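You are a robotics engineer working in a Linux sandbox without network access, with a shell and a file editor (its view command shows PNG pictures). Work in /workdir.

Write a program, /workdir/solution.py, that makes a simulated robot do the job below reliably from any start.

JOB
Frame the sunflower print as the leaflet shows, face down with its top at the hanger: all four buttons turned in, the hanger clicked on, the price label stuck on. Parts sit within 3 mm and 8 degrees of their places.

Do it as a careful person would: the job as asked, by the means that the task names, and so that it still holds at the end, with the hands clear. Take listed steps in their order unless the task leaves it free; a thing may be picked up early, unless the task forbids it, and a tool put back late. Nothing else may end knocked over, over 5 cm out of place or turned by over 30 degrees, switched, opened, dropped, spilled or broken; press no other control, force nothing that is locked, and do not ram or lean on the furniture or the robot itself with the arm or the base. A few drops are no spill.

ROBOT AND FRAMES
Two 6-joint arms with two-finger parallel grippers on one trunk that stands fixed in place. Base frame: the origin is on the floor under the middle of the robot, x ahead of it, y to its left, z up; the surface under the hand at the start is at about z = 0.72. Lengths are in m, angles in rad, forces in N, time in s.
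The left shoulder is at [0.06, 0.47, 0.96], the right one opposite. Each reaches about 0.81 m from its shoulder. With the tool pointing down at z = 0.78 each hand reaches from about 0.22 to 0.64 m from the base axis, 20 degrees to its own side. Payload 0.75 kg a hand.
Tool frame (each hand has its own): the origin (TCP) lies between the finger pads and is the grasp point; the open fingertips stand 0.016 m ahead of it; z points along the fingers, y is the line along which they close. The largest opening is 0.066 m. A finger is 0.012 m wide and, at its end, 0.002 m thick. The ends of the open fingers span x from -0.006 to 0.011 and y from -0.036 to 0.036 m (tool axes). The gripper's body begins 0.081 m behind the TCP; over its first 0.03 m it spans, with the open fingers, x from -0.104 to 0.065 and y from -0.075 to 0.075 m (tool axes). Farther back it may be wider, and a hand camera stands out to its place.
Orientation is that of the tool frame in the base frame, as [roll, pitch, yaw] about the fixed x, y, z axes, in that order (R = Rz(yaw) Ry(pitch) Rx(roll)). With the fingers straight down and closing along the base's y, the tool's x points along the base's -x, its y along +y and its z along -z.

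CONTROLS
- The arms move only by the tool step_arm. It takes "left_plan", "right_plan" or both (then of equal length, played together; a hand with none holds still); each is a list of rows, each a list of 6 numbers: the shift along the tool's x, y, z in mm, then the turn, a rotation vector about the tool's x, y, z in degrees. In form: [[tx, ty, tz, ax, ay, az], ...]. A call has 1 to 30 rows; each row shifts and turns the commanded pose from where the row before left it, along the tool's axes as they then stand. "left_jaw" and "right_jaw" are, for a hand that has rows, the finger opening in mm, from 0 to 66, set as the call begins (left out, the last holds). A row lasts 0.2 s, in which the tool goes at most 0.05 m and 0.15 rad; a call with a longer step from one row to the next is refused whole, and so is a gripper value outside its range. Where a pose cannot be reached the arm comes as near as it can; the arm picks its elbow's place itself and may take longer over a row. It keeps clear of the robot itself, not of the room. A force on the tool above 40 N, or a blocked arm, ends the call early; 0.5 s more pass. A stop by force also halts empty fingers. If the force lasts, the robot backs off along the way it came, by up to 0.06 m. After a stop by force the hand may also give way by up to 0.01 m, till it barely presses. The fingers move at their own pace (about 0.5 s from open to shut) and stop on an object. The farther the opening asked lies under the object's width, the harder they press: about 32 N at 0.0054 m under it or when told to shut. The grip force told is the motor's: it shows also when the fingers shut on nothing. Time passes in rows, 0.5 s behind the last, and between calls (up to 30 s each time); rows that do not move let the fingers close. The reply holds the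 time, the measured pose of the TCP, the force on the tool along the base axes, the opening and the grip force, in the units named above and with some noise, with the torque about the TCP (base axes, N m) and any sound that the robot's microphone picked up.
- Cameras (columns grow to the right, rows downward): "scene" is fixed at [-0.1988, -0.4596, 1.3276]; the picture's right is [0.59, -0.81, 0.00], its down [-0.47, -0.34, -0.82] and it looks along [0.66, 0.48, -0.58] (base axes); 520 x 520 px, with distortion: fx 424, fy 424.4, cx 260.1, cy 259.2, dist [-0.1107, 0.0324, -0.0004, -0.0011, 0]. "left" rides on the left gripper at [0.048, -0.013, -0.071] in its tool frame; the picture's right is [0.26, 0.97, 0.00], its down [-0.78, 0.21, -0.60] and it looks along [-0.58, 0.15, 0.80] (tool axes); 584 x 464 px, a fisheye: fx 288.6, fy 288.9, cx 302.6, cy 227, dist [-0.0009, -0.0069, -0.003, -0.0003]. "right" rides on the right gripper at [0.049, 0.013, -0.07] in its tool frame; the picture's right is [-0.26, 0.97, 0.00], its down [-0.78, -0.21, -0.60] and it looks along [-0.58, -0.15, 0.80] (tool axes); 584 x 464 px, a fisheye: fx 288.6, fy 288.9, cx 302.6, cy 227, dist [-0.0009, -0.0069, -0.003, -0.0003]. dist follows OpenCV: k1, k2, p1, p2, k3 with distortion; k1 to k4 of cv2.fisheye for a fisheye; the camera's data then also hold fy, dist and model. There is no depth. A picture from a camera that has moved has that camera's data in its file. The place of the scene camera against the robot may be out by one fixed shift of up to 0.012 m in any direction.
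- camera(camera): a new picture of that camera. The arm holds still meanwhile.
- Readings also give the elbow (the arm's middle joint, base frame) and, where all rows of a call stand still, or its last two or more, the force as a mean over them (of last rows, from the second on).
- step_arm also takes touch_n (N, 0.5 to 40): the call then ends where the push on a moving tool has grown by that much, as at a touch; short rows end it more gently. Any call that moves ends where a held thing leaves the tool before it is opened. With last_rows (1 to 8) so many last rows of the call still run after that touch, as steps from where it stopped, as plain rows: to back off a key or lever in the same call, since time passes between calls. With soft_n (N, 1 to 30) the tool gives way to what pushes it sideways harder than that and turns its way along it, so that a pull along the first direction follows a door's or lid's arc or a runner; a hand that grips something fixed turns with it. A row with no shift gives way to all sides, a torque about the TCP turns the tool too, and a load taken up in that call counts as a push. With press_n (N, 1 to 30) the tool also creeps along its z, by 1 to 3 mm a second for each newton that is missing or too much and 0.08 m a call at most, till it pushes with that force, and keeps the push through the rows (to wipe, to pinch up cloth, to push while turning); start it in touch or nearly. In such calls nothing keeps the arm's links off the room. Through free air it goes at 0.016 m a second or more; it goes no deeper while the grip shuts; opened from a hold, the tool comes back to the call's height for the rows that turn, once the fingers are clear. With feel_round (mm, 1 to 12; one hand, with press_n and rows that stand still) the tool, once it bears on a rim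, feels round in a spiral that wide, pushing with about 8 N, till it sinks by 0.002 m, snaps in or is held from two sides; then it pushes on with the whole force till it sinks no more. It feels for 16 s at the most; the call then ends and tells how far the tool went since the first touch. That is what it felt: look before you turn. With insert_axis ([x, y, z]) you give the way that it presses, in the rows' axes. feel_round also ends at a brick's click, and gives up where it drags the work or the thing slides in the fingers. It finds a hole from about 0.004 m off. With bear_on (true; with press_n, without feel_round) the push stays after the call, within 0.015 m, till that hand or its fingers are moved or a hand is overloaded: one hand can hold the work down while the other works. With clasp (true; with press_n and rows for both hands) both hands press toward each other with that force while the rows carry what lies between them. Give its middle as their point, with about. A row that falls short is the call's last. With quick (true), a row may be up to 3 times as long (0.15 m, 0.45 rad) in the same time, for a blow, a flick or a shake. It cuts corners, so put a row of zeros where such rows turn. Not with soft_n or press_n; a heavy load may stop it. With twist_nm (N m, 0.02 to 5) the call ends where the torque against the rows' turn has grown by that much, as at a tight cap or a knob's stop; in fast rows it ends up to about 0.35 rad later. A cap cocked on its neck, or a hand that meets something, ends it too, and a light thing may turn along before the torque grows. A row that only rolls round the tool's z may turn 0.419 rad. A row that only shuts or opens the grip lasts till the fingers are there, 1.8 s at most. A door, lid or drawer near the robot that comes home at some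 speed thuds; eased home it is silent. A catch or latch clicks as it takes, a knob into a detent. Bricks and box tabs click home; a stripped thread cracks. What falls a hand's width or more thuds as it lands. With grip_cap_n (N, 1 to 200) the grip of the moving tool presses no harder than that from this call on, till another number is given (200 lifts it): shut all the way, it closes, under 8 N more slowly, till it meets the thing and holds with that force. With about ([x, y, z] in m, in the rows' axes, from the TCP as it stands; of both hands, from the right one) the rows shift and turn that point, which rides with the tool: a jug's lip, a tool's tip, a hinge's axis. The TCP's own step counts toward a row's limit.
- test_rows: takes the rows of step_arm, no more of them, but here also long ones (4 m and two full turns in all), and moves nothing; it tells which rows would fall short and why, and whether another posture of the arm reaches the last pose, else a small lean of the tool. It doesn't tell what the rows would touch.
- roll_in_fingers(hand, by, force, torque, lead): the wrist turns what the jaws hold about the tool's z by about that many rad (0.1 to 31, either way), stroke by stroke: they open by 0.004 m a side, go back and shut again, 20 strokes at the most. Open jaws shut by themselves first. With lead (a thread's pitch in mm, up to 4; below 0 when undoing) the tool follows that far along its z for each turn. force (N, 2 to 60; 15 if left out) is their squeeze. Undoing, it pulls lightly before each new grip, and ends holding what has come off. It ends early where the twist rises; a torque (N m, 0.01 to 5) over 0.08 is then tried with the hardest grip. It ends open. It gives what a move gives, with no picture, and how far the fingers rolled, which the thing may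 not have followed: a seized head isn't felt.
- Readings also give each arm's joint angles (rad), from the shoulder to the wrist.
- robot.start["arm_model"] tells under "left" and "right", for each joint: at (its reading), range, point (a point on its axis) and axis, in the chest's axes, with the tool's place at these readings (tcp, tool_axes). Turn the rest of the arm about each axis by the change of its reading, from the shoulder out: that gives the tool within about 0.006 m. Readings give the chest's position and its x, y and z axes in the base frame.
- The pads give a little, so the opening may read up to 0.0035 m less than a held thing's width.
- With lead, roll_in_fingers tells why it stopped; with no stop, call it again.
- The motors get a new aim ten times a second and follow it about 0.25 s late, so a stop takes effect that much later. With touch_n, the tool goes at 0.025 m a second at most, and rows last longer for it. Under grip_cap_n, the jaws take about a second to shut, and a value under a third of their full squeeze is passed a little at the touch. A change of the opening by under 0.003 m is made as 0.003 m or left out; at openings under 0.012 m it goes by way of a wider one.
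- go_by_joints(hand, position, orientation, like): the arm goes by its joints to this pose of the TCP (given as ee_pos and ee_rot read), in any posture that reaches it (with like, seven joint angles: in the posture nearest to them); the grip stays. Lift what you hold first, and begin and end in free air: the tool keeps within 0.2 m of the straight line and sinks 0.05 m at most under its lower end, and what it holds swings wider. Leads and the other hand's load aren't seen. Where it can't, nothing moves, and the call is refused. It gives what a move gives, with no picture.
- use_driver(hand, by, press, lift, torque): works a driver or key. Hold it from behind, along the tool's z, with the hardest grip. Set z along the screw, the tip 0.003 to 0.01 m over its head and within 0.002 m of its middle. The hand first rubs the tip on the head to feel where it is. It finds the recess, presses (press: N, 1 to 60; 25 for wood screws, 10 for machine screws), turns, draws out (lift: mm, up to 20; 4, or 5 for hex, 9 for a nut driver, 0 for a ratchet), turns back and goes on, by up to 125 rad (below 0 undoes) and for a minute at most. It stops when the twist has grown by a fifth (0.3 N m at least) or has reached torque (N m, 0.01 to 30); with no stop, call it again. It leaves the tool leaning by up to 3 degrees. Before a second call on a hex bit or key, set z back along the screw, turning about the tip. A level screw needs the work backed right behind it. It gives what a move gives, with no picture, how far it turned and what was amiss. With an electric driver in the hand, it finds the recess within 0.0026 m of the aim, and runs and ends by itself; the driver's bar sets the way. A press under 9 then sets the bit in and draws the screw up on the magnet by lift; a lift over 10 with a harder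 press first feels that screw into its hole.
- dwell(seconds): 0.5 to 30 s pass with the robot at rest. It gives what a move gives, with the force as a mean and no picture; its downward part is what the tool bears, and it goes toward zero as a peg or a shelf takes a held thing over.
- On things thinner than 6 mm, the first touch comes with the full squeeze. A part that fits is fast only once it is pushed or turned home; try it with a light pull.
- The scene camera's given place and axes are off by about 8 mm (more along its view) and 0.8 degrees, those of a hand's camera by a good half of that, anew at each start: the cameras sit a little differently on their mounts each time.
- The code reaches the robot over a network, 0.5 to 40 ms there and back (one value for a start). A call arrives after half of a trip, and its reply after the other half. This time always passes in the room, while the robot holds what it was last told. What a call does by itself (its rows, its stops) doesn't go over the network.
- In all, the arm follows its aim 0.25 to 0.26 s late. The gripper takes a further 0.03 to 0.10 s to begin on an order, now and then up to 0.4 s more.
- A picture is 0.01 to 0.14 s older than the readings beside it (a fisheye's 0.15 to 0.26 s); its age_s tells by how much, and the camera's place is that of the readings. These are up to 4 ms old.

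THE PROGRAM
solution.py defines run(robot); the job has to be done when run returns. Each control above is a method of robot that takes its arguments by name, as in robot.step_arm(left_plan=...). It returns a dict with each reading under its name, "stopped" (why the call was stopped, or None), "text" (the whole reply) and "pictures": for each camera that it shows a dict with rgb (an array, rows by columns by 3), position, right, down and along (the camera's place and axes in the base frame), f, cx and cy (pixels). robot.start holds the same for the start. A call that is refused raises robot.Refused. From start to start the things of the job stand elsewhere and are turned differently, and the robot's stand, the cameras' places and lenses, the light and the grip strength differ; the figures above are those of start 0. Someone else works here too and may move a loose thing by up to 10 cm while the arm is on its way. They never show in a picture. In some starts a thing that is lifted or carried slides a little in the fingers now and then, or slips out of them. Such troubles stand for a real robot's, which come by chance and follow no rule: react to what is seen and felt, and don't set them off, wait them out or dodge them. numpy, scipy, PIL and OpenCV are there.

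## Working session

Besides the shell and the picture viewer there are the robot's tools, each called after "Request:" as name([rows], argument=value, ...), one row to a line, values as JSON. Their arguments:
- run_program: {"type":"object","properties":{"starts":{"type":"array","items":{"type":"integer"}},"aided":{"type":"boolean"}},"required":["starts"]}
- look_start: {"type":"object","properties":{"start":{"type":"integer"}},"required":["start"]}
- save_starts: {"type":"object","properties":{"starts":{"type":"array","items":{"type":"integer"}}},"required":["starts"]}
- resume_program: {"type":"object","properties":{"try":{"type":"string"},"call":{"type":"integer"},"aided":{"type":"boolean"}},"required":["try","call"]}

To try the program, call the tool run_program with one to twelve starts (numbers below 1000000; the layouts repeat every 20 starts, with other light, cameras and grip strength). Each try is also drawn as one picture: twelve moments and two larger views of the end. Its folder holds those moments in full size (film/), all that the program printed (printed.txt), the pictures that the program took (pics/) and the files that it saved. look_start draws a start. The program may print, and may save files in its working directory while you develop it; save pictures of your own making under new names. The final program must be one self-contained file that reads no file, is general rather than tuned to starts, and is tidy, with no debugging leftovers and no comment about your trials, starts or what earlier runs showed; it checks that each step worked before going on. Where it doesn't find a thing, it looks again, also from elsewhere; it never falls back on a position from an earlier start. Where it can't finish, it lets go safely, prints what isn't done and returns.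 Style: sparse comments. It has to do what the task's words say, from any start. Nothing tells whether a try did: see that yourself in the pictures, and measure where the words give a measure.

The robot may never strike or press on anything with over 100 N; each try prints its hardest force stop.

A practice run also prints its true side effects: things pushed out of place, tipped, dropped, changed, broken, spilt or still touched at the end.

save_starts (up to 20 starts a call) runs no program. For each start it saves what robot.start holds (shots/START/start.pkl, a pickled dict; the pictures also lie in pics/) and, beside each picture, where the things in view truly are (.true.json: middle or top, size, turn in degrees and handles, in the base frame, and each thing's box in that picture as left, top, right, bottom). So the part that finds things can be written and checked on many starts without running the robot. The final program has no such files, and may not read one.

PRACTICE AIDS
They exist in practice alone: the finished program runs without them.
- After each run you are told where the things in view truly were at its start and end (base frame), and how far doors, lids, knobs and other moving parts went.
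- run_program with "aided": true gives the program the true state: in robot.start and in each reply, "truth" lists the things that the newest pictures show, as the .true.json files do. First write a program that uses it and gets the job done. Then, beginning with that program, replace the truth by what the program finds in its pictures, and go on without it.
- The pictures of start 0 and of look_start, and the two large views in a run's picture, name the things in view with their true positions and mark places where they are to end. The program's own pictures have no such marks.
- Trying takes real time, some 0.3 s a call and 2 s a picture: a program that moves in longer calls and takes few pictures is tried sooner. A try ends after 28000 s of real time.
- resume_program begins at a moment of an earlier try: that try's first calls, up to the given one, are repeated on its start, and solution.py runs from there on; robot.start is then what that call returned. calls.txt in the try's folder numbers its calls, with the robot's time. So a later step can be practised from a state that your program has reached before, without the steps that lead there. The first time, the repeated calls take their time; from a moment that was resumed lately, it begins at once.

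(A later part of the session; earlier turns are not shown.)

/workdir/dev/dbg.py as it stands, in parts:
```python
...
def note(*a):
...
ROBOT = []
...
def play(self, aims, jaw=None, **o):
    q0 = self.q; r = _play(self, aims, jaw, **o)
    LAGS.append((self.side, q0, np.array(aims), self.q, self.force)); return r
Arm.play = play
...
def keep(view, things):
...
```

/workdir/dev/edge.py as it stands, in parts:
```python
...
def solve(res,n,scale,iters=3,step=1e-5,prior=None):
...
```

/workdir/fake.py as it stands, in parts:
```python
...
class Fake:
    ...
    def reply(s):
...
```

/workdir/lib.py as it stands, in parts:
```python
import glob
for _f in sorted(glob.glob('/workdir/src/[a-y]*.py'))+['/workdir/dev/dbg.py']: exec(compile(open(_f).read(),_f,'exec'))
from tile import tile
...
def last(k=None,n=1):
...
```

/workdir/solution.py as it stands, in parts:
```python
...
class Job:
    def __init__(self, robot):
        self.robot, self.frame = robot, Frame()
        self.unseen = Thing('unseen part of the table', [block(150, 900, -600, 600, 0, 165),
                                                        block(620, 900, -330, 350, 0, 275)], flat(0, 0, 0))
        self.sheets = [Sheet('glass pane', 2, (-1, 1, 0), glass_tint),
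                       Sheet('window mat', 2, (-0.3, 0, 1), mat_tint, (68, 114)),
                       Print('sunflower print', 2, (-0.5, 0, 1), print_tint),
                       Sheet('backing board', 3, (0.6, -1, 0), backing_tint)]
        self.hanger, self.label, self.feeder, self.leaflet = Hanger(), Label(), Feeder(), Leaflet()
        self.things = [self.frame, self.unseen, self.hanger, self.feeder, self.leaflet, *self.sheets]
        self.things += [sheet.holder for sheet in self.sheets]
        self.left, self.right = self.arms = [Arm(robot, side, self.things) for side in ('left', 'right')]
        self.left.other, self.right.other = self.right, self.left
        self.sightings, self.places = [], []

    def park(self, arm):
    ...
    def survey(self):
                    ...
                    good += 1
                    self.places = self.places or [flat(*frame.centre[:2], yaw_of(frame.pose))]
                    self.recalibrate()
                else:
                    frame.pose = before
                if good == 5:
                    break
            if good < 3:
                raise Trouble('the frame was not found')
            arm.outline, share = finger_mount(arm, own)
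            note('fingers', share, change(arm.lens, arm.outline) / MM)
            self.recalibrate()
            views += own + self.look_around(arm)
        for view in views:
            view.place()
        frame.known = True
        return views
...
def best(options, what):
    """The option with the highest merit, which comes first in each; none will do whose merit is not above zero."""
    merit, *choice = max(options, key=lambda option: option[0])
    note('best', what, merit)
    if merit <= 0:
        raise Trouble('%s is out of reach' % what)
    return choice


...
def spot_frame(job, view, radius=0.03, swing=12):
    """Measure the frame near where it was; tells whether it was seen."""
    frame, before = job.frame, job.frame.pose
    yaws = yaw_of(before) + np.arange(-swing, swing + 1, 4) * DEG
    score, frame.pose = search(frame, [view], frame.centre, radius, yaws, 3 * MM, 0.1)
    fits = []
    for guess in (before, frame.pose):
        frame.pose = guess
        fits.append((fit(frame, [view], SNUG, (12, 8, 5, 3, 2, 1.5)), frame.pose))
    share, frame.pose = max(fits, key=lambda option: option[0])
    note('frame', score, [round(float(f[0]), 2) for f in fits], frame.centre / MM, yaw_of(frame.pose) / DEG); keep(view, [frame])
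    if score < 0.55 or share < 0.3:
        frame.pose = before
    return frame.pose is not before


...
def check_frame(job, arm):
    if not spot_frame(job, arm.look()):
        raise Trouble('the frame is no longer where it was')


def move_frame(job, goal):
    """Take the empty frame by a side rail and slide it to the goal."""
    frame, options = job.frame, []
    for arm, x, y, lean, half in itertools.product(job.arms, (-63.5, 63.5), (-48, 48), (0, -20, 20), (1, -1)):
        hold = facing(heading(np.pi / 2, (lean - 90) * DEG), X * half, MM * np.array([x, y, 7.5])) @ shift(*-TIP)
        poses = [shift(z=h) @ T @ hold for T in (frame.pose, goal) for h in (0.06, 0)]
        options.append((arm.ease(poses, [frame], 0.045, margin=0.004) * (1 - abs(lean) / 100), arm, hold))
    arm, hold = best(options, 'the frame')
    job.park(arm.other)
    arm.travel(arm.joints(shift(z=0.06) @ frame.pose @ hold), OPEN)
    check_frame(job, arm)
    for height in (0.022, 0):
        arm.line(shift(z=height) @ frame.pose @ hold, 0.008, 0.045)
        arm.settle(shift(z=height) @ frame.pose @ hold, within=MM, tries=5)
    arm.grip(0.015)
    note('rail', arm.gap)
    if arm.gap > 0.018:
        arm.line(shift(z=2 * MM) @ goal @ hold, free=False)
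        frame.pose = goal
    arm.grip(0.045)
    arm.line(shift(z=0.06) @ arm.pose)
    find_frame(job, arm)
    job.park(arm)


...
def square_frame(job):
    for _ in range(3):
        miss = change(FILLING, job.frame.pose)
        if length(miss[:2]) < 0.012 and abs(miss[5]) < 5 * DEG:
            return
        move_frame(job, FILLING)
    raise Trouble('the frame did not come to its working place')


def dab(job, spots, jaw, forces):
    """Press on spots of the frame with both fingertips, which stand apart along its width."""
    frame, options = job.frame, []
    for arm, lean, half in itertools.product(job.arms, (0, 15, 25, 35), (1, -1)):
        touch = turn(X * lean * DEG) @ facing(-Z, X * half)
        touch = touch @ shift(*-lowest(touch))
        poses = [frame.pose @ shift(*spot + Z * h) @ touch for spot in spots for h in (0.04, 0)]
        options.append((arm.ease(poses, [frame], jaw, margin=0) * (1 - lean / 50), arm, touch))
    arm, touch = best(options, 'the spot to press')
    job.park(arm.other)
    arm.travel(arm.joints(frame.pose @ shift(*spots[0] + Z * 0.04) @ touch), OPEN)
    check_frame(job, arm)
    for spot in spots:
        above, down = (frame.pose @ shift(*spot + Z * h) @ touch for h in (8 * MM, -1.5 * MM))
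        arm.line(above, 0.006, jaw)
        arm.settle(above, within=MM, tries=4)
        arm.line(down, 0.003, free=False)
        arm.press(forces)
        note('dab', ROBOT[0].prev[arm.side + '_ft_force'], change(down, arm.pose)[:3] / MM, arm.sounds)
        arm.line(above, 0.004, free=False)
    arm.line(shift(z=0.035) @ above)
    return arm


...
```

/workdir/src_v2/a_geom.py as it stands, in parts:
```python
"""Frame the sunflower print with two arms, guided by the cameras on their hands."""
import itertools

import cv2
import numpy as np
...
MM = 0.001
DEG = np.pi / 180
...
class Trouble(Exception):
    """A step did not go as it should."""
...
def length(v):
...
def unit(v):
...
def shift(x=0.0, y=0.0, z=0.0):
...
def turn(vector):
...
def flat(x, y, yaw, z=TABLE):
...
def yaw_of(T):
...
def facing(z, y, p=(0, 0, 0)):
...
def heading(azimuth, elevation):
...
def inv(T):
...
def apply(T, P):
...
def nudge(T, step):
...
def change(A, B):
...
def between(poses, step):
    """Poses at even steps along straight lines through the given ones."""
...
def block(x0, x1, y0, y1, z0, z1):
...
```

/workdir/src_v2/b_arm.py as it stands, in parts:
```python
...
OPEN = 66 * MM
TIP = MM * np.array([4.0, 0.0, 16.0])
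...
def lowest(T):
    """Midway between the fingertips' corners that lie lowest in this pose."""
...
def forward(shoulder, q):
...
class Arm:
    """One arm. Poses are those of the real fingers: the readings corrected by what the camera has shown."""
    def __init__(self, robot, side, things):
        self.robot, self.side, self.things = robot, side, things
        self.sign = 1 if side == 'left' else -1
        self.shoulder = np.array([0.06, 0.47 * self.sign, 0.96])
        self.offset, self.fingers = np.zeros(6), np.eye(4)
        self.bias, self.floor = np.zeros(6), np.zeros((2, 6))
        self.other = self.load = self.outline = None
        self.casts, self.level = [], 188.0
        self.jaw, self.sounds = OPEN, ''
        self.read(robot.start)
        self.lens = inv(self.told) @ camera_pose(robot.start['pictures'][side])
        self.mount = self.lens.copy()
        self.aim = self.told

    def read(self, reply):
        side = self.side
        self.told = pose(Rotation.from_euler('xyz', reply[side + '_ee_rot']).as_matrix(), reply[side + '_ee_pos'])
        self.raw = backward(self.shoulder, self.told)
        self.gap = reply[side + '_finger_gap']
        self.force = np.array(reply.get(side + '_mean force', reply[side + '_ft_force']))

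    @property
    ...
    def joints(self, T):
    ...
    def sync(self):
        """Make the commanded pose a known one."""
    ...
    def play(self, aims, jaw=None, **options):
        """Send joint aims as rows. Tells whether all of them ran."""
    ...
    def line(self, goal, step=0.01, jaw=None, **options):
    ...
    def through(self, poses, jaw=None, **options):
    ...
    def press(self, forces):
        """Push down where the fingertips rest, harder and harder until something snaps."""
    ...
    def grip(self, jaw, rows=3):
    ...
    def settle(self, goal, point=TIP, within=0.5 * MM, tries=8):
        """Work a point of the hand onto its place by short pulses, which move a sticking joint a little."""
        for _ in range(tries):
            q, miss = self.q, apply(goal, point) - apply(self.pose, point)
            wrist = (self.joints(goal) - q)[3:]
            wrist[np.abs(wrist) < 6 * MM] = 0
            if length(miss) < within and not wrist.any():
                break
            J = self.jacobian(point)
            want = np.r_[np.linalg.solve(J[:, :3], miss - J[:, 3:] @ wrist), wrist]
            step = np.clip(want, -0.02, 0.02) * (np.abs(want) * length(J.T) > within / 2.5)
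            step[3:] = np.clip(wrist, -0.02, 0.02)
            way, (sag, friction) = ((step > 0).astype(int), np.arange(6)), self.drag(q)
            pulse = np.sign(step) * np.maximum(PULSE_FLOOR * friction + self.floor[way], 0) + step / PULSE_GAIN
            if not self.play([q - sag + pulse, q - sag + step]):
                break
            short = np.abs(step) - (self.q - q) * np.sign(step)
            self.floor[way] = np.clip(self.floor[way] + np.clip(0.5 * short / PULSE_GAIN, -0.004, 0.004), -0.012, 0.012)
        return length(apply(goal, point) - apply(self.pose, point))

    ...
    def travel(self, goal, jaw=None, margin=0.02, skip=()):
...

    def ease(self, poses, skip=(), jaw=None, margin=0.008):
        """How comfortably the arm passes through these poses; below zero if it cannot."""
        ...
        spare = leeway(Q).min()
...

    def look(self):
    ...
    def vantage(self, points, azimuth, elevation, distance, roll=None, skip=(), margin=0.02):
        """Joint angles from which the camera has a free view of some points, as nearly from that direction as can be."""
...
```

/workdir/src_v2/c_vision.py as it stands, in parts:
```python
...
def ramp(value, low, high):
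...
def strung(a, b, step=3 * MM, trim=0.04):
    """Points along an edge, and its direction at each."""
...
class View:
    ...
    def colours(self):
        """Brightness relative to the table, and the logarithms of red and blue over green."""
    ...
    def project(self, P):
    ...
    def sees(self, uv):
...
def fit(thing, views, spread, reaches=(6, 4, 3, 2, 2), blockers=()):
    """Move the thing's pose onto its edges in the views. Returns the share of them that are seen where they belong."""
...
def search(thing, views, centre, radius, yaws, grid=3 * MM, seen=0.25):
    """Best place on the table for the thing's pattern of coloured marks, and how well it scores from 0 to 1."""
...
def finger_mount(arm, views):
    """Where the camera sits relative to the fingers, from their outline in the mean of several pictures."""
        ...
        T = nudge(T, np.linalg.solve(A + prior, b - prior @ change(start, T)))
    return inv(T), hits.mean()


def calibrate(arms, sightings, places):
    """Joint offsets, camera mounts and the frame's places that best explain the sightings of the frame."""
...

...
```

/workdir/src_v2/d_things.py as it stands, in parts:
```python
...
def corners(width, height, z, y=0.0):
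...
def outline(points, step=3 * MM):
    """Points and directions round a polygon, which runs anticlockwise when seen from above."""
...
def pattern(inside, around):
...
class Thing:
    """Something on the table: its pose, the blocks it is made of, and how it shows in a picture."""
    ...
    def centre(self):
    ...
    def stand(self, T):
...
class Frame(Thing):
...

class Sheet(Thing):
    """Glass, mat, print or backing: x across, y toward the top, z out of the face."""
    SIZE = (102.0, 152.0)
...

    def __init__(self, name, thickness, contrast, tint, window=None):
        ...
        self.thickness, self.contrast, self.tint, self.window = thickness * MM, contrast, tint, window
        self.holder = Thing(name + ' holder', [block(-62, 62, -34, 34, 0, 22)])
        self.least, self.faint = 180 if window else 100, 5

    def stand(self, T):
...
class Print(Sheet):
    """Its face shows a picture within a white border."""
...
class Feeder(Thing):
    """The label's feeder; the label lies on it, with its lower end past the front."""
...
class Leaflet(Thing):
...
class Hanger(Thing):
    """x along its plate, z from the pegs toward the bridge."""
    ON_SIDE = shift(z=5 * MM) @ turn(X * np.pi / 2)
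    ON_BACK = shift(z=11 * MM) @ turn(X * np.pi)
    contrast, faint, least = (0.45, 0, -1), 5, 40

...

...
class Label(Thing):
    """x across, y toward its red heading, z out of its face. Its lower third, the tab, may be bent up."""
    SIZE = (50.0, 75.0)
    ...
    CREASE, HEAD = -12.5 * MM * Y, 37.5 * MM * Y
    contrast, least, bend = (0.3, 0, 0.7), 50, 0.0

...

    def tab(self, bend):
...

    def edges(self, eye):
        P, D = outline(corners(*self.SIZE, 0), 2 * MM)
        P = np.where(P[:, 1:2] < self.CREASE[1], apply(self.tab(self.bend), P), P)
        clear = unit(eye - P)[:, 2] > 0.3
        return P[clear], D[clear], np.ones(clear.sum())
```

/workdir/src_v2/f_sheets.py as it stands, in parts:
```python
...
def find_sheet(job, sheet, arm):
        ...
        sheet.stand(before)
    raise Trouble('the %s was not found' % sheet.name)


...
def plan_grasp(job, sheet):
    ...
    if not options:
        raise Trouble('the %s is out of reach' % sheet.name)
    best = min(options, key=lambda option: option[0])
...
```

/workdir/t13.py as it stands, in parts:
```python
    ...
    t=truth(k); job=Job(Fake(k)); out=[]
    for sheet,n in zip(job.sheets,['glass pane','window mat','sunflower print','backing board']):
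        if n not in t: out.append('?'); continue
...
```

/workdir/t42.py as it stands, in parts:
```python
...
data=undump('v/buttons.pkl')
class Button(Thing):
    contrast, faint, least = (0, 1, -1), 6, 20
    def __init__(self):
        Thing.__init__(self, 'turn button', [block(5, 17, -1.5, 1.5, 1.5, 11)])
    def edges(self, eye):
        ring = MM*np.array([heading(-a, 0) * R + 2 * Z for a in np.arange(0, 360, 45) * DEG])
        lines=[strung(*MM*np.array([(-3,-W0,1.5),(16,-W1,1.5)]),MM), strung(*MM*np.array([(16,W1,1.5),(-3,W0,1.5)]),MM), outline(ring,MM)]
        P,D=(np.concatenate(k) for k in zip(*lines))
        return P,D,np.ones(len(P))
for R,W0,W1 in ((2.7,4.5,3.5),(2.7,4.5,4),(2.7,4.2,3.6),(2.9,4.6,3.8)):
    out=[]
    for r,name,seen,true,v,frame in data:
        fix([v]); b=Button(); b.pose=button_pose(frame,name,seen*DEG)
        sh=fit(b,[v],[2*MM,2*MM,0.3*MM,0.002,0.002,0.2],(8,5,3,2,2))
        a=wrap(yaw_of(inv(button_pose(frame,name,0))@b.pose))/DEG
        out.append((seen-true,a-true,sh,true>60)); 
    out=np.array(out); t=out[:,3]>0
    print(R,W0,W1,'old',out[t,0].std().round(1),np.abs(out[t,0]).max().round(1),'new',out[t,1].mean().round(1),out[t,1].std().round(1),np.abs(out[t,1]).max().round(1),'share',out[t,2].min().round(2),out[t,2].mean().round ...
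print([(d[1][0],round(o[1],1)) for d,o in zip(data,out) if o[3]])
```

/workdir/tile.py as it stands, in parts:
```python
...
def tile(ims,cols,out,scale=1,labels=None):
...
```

View /workdir/v/a.png

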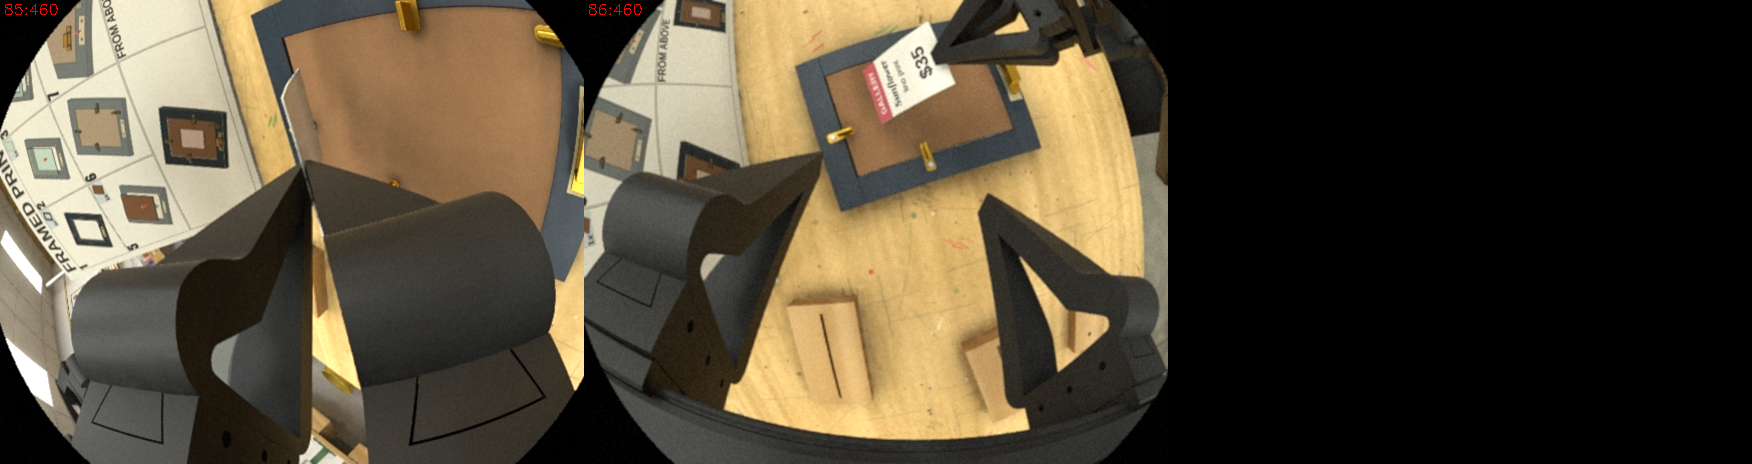

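```bash
cd /workdir && python - <<'E'
import re
def sub(path, old, new, n=1):
    s=open(path).read(); assert s.count(old)>=1, (path, old); open(path,'w').write(s.replace(old,new) if n==0 else s.replace(old,new,n))
# things
sub('src/d_things.py', '''class Sheet(Thing):
    """Glass''', '''class Button(Thing):
    """x from its rivet along its tab, which carries a fin."""
    contrast, faint, least = (0, 1, -1), 6, 20

    def __init__(self, side, x, y, parked):
        Thing.__init__(self, side + ' button', [block(5, 17, -1.5, 1.5, 1.5, 11)])
        self.seat = flat(x * MM, y * MM, parked * DEG, Frame.TOP * MM)

    def edges(self, eye):
        side = MM * np.array([(-3, -4.6, 1.5), (16, -3.8, 1.5)])
        rivet = MM * np.array([2.9 * heading(-angle, 0) + 2 * Z for angle in np.arange(0, 360, 45) * DEG])
        P, D = (np.concatenate(part) for part in zip(strung(*side, MM), strung(*side[::-1] * (1, -1, 1), MM), outline(rivet)))
        return P, D, np.ones(len(P))


class Holder(Thing):
    """The block that a sheet stands in; when it is empty, its slot shows."""

    def __init__(self, name):
        Thing.__init__(self, 'holder of the ' + name, [block(-62, 62, -34, 34, 0, 22)])
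        self.home = None

    def tint(self, colours):
        return ramp(colours[0], 0.7, 0.45)

    def marks(self):
        slot = MM * np.array([(x, 0, 22) for x in range(-48, 49, 6)])
        return pattern([slot], [outline(corners(116, 14, 22), 0.008)[0]])


class Sheet(Thing):
    """Glass''')
sub('src/d_things.py', "self.holder = Thing(name + ' holder', [block(-62, 62, -34, 34, 0, 22)])", "self.holder, self.arm = Holder(name), None")
sub('src/d_things.py', "    ON_BACK = shift(z=11 * MM) @ turn(X * np.pi)\n", "")
sub('src/d_things.py', '''        P = np.where(P[:, 1:2] < self.CREASE[1], apply(self.tab(self.bend), P), P)
        clear = unit(eye - P)[:, 2] > 0.3
''', '''        tab = P[:, 1] < self.CREASE[1] + 2 * MM
        clear = (unit(eye - P)[:, 2] > 0.3) & ~(tab & self.held)
''')
sub('src/d_things.py', "contrast, least, bend = (0.3, 0, 0.7), 50, 0.0", "contrast, least, held = (0.3, 0, 0.7), 50, False")
sub('src/d_things.py', "Its lower third, the tab, may be bent up.", "Its lower third, the tab, bends when it is held.")
sub('src/a_geom.py', "import itertools\n", "import itertools\nfrom contextlib import suppress\n")
E
cat > src/e_job.py <<'E'


# ---------------------------------------------------------------- finding things and moving the frame

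FILLING, HANGING = flat(0.405, 0, -90 * DEG), flat(0.48, -0.005, -90 * DEG)
FACING = np.arange(-150, -29, 6) * DEG
LOOSE = np.repeat([0.02, 0.1], 3)
SNUG = np.repeat([5 * MM, 0.02], 3)


class Job:
    def __init__(self, robot):
        self.frame = Frame()
        self.unseen = Thing('unseen part of the table', [block(150, 900, -600, 600, 0, 165),
                                                        block(620, 900, -330, 350, 0, 275)], flat(0, 0, 0))
        self.sheets = [Sheet('glass pane', 2, (-1, 1, 0), glass_tint),
                       Sheet('window mat', 2, (-0.3, 0, 1), mat_tint, (68, 114)),
                       Print('sunflower print', 2, (-0.5, 0, 1), print_tint),
                       Sheet('backing board', 3, (0.6, -1, 0), backing_tint)]
        self.buttons = [Button('bottom', -10, 85.8, 180), Button('top', 41.8, -85.8, 0),
                        Button('right', 60.6, -12, 90), Button('left', -60.6, 12, -90)]
        self.hanger, self.label, self.feeder, self.leaflet = Hanger(), Label(), Feeder(), Leaflet()
        things = [self.frame, self.unseen, self.hanger, self.feeder, self.leaflet, *self.sheets]
        things += [sheet.holder for sheet in self.sheets]
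        self.left, self.right = self.arms = [Arm(robot, side, things) for side in ('left', 'right')]
        self.left.other, self.right.other = self.right, self.left

    @property
    def empty_hands(self):
        return [arm for arm in self.arms if not arm.load]


def best(options, what):
    """The option with the highest merit, which comes first in each; none will do whose merit is not above zero."""
    merit, *choice = max(options, key=lambda option: option[0])
    note('best', what, merit)
    if merit <= 0:
        raise Trouble('the %s is out of reach' % what)
    return choice


def sight_frame(frame, view, radius, yaws):
    """Measure the frame from one view; tells whether it was seen well enough for the calibration."""
    before, fits = frame.pose, []
    score, guess = search(frame, [view], frame.centre, radius, yaws, 4 * MM)
    for half in (0, np.pi)[:1 + (np.ptp(yaws) > np.pi)]:
        frame.pose = guess @ turn(Z * half)
        fits.append((fit(frame, [view], LOOSE, (12, 8, 5, 3, 2, 1.5)), frame.pose, frame.firmness))
    share, frame.pose, frame.firmness = max(fits, key=lambda option: option[0])
    note('sight', view.arm.side, score, [round(f[0], 2) for f in fits], frame.centre)
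    if score < 0.5 or share < 0.65 or not view.sees(view.project(apply(frame.pose, frame.PLATE))).any():
        frame.pose = before
    return frame.pose is not before


def learn_arm(job, arm, sightings):
    """Look at the frame from many sides, to learn the arm's errors and where its fingers are. Returns the views."""
    frame, views, good = job.frame, [], 0
    for side, rise, roll in ((140, 65, 1), (95, 55, 2.4), (90, 75, 0), (175, 55, 0.8), (150, 75, -1),
                             (120, 60, 1.5), (160, 60, 0), (110, 70, 0.5)):
        arm.travel(arm.vantage(frame.centre, side * DEG * arm.sign, rise * DEG, 0.28, -roll * arm.sign), OPEN)
        views.append(arm.look())
        yaws = yaw_of(frame.pose) + np.arange(-8, 9, 4) * DEG if good else np.arange(0, 360, 5) * DEG
        if sight_frame(frame, views[-1], 0.06 if good else 0.2, yaws):
            sightings.append((arm, views[-1].raw, inv(views[-1].pose) @ frame.pose, frame.firmness))
            calibrate(job.arms, sightings, frame)
            good += 1
        if good == 5:
            break
    if good < 3:
        raise Trouble('the frame was not found')
    arm.outline = finger_mount(arm, views)
    if calibrate(job.arms, sightings, frame) > 9:
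        raise Trouble('the frame did not keep its place while it was measured')
    return views


def survey(job):
    """Calibrate both arms and find roughly where the upright things stand."""
    views, sightings = [], []
    job.frame.pose = flat(0.43, 0, 0)
    for arm in job.arms:
        arm.forget()
    job.right.park()
    for arm in job.arms:
        views += learn_arm(job, arm, sightings)
        for x, y, side, rise in ((0.5, 0.32, 175, 50), (0.55, 0.3, 140, 55), (0.34, 0.25, 170, 80)):
            arm.travel(arm.vantage(np.array([x, y * arm.sign, 0.76]), side * DEG * arm.sign, rise * DEG, 0.3), OPEN)
            views.append(arm.look())
        arm.park()
    for view in views:
        view.place()
    for thing in (*job.sheets, job.feeder, job.leaflet):
        score, T = search(thing, views, (0.52, 0), (0.3, 0.5), FACING, 5 * MM)
        note('stock', thing.name, score, T[:2, 3], yaw_of(T) / DEG)
        if score < 0.15:
            raise Trouble('the %s was not found' % thing.name)
        thing.stand(T)
    job.frame.known, job.unseen.known = True, False


def overlook(job, arm, margin=0.02):
    frame = job.frame
    arm.travel(arm.vantage(apply(frame.pose, outline(corners(151, 150, 16, 25), 0.02)[0]),
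                           yaw_of(frame.pose) + (90 + 70 * arm.sign) * DEG, 68 * DEG, 0.18, margin=margin), OPEN)


def spot_frame(frame, view, radius=0.03, swing=20):
    """Measure the frame near where it was; tells whether it was seen."""
    before, fits = frame.pose, []
    yaws = yaw_of(before) + np.arange(-swing, swing + 1, 4) * DEG
    score, found = search(frame, [view], frame.centre, radius, yaws, 3 * MM, 0.1)
    for frame.pose in (before, found):
        fits.append((fit(frame, [view], SNUG, (12, 8, 5, 3, 2, 1.5)), frame.pose))
    share, frame.pose = max(fits, key=lambda option: option[0])
    note('frame', score, [round(float(f[0]), 2) for f in fits], frame.centre / MM, yaw_of(frame.pose) / DEG)
    keep(view, [frame])
    if score < 0.55 or share < 0.3:
        frame.pose = before
    return frame.pose is not before


def find_frame(job, arm):
    frame = job.frame
    for side, distance, radius, swing in ((160, 0.22, 0.05, 20), (140, 0.3, 0.14, 60), (100, 0.34, 0.2, 60)):
        edge = apply(frame.pose, outline(corners(151, 201, 16), 0.03)[0])
        arm.travel(arm.vantage(edge, side * DEG * arm.sign, 68 * DEG, distance), OPEN)
        if spot_frame(frame, arm.look(), radius, swing):
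            return
    raise Trouble('the frame was not found')


def check_frame(job, arm):
    view = arm.look()
    if not spot_frame(job.frame, view):
        raise Trouble('the frame is no longer where it was')
    return view


def move_frame(job, goal):
    """Take the empty frame by a side rail and slide it to the goal."""
    frame, options = job.frame, []
    for arm, x, y, lean, half in itertools.product(job.empty_hands, (-63.5, 63.5), (-48, 48), (0, -20, 20), (1, -1)):
        hold = facing(heading(np.pi / 2, (lean - 90) * DEG), X * half, MM * np.array([x, y, 7.5])) @ shift(*-TIP)
        poses = [shift(z=h) @ T @ hold for T in (frame.pose, goal) for h in (0.06, 0)]
        options.append((arm.ease(poses, [frame], 0.045, margin=0.004) * (1 - abs(lean) / 100), arm, hold))
    arm, hold = best(options, frame.name)
    arm.other.park()
    arm.travel(arm.joints(shift(z=0.06) @ frame.pose @ hold), OPEN)
    check_frame(job, arm)
    for height in (0.022, 0):
        arm.line(shift(z=height) @ frame.pose @ hold, 0.008, 0.045)
        arm.settle(shift(z=height) @ frame.pose @ hold, within=MM, tries=5)
    arm.grip(0.015)
    if arm.gap > 0.018:
        arm.line(shift(z=2 * MM) @ goal @ hold, free=False)
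        frame.pose = goal
    arm.grip(0.045)
    arm.line(shift(z=0.06) @ arm.pose)
    return arm


def slide(job, thing, spots, goal):
    """Slide a thing to the goal with both fingertips, set behind it or pressed on it at one of the spots."""
    options = []
    for arm, (spot, merit), half, lean in itertools.product(job.empty_hands, spots, (1, -1), range(0, 51, 10)):
        touch = shift(*MM * np.array(spot)) @ turn(X * lean * DEG) @ facing(-Z, X * half)
        touch = touch @ shift(*-lowest(touch))
        poses = [shift(z=h) @ T @ touch for T in (thing.pose, goal) for h in (0.04, 0)]
        options.append((arm.ease(poses, [thing], 0.056, margin=0) * merit * (1 - lean / 70), arm, touch))
    arm, touch = best(options, thing.name)
    arm.other.park()
    arm.travel(arm.joints(shift(z=0.04) @ thing.pose @ touch), OPEN)
    if thing is job.frame:
        check_frame(job, arm)
    start, down, there, away = (shift(z=h * MM) @ T @ touch for T, h in ((thing.pose, 6), (thing.pose, -7), (goal, -7), (goal, 40)))
    arm.line(start, jaw=0.056)
    arm.settle(start, within=1.5 * MM, tries=4)
    arm.through(between([start, down, there], 0.004), free=False)
    thing.pose = goal
    arm.line(away)
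    return arm


def place_frame(job, goal, off=0.022, turned=15 * DEG):
    """Bring the frame to a working place, unless it is near enough."""
    frame = job.frame
    for _ in range(5):
        way = change(frame.pose, goal)
        if length(way[:2]) < off and abs(way[5]) < turned:
            return
        if not frame.filled:
            arm = move_frame(job, goal)
        elif way[1] > 2 * abs(way[0]):
            arm = slide(job, frame, [((0, -109, 16), 1)], goal @ shift(y=7 * MM))
        else:
            arm = slide(job, frame, [((0, -45, frame.floor / MM), 1)], goal)
        find_frame(job, arm)
        arm.park()
    raise Trouble('the frame did not come to its working place')


def dab(job, spots, jaw, forces):
    """Press on spots of the frame with both fingertips, which stand apart along its width."""
    frame, options = job.frame, []
    for arm, lean, half in itertools.product(job.arms, (0, 15, 25, 35, 45), (1, -1)):
        touch = turn(X * lean * DEG) @ facing(-Z, X * half)
        touch = touch @ shift(*-lowest(touch))
        poses = [frame.pose @ shift(*spot + Z * h) @ touch for spot in spots for h in (0.04, 0)]
        options.append((arm.ease(poses, [frame], jaw, margin=0) * (1 - lean / 50), arm, touch))
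    arm, touch = best(options, 'spot to press')
    arm.other.park()
    arm.travel(arm.joints(frame.pose @ shift(*spots[0] + Z * 0.04) @ touch), OPEN)
    check_frame(job, arm)
    for spot in spots:
        above, down = (frame.pose @ shift(*spot + Z * h) @ touch for h in (8 * MM, -1.5 * MM))
        arm.line(above, 0.006, jaw)
        arm.settle(above, within=MM, tries=4)
        arm.line(down, 0.003, free=False)
        arm.press(forces)
        note('dab', ROBOT[0].prev[arm.side + '_ft_force'], change(down, arm.pose)[:3] / MM, arm.sounds)
        arm.line(above, 0.004, free=False)
    arm.line(shift(z=0.035) @ above)
    return arm
E
python - <<'E'
def sub(path, old, new):
    s=open(path).read(); assert s.count(old)==1, (path, old, s.count(old)); open(path,'w').write(s.replace(old,new))
s=open('/workdir/src/c_vision.py').read()
i=s.index('def calibrate(')
s=s[:i]+'''def calibrate(arms, sightings, frame):
    """Set the joint offsets, camera mounts and the frame's place that best explain the sightings of the frame.
    Returns the largest error left, in standard deviations."""
    spread = np.r_[np.tile(np.repeat([0.02, 5 * MM], 6), 2), 0.1, 0.1, 0.3]
    slack = np.diag(np.repeat([0.4 * MM, 1.5 * MM], 3) ** 2)
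    roots = [np.linalg.cholesky(np.linalg.inv(slack + np.linalg.inv(firmness))).T for *_, firmness in sightings]

    def unpack(x):
        return ({arm: (x[12 * k:12 * k + 6], nudge(arm.lens, x[12 * k + 6:12 * k + 12])) for k, arm in enumerate(arms)},
                flat(*frame.centre[:2] + x[24:26], yaw_of(frame.pose) + x[26]))

    def errors(x):
        model, place = unpack(x)
        out = [root @ change(seen, inv(forward(arm.shoulder, raw + model[arm][0]) @ model[arm][1]) @ place)
               for root, (arm, raw, seen, _) in zip(roots, sightings)]
        for arm in arms:
            if arm.outline is not None:
                out.append(change(np.eye(4), model[arm][1] @ inv(arm.outline)) / np.repeat([1 * MM, 6 * MM], 3))
        return np.array(out)

    x = np.zeros(len(spread))
    for k in range(6):
        e = errors(x)
        J = np.stack([(errors(x + 1e-6 * d) - e) / 1e-6 for d in np.eye(len(x))], -1)
        weight = 1 / np.sqrt(1 + (length(e)[:, None] / 5) ** 2 * (k > 1))
        J, e = (J * weight[..., None]).reshape(-1, len(x)), (e * weight).ravel()
        x -= np.linalg.solve(J.T @ J + np.diag(spread ** -2), J.T @ e + x * spread ** -2)
    worst = length(errors(x)).max()
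    note('calibrated', length(errors(x)).round(1))
    model, frame.pose = unpack(x)
    for arm in arms:
        arm.offset, arm.mount = model[arm]
        if arm.outline is not None:
            arm.fingers = arm.mount @ inv(arm.outline)
    return worst
'''
s=s.replace("    return inv(T), hits.mean()\n","    note('fingers', hits.mean(), change(arm.lens, inv(T)) / MM)\n    if hits.mean() < 0.4:\n        raise Trouble('the %s camera does not make out its fingers' % arm.side)\n    return inv(T)\n")
open('/workdir/src/c_vision.py','w').write(s)
p='/workdir/src/b_arm.py'
sub(p,'''        self.offset, self.fingers = np.zeros(6), np.eye(4)
        self.bias, self.floor = np.zeros(6), np.zeros((2, 6))
        self.other = self.load = self.outline = None
''','''        self.bias, self.floor = np.zeros(6), np.zeros((2, 6))
        self.other = self.load = None
''')
sub(p,'''        self.mount = self.lens.copy()
        self.aim = self.told

''','''        self.aim = self.told
        self.forget()

    def forget(self):
        """Drop the calibration."""
        self.offset, self.fingers, self.mount, self.outline = np.zeros(6), np.eye(4), self.lens, None

''')
sub(p,'''    def ease(self,''','''    def park(self):
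        home = self.joints(facing(-Z, Y, (0.3, 0.38 * self.sign, 0.99)))
        if np.abs(self.q - home).max() > 0.1:
            self.travel(home)

    def ease(self,''')
sub(p,'''            if not self.play([q - sag + pulse, q - sag + step]):
                break
''','''            if not self.play([q - sag + pulse, q - sag + step]):
                break
''')
sub(p,'''        self.force = np.array(reply.get(side + '_mean force', reply[side + '_ft_force']))
''','')
sub('/workdir/src/e_job.py','''        arm.forget()
''','''        arm.forget()
        arm.sync()
''')
sub('/workdir/dev/dbg.py',"self.q, self.force))","self.q, ROBOT[0].last.get(self.side + '_ft_force') if ROBOT else 0))")
E
./n.sh 054 'stock|fingers' 90 20 | awk '{ if ($1=="==") printf "\n%s ", $2; else if ($3=="fingers") printf "f %s ", $4; else {for(i=4;i<=NF;i++) if ($i ~ /^[01]\.[0-9][0-9][0-9]$/) {printf "%s %s ", $4, $i; break}} }'
```

```text
054_start100 f 1.000 f 1.000 glass 0.433 window 0.552 sunflower 0.552 backing 0.717 label 0.687 leaflet 0.685 
054_start101 f 1.000 f 1.000 glass 0.599 window 0.532 sunflower 0.469 backing 0.608 label 0.695 leaflet 0.614 
054_start102 f 1.000 f 1.000 glass 0.372 window 0.575 sunflower 0.615 backing 0.730 label 0.696 leaflet 0.612 
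054_start103 f 0.994 f 1.000 glass 0.616 window 0.555 sunflower 0.555 backing 0.779 label 0.652 leaflet 0.571 
054_start104 f 1.000 f 0.981 glass 0.721 window 0.531 sunflower 0.306 backing 0.671 label 0.644 leaflet 0.604 
054_start105 f 1.000 f 1.000 glass 0.370 window 0.521 sunflower 0.502 backing 0.671 label 0.674 leaflet 0.649 
054_start106 f 1.000 f 1.000 glass 0.247 window 0.489 sunflower 0.517 backing 0.664 label 0.670 leaflet 0.656 
054_start107 f 1.000 f 1.000 glass 0.519 window 0.684 sunflower 0.392 backing 0.844 label 0.481 leaflet 0.630 
054_start108 f 0.994 f 1.000 glass 0.655 window 0.467 sunflower 0.550 backing 0.753 label 0.689 leaflet 0.628 
054_start109 f 1.000 f 1.000 glass 0.391 window 0.669 sunflower 0.643 backing 0.925 label 0.691 leaflet 0.537 
```

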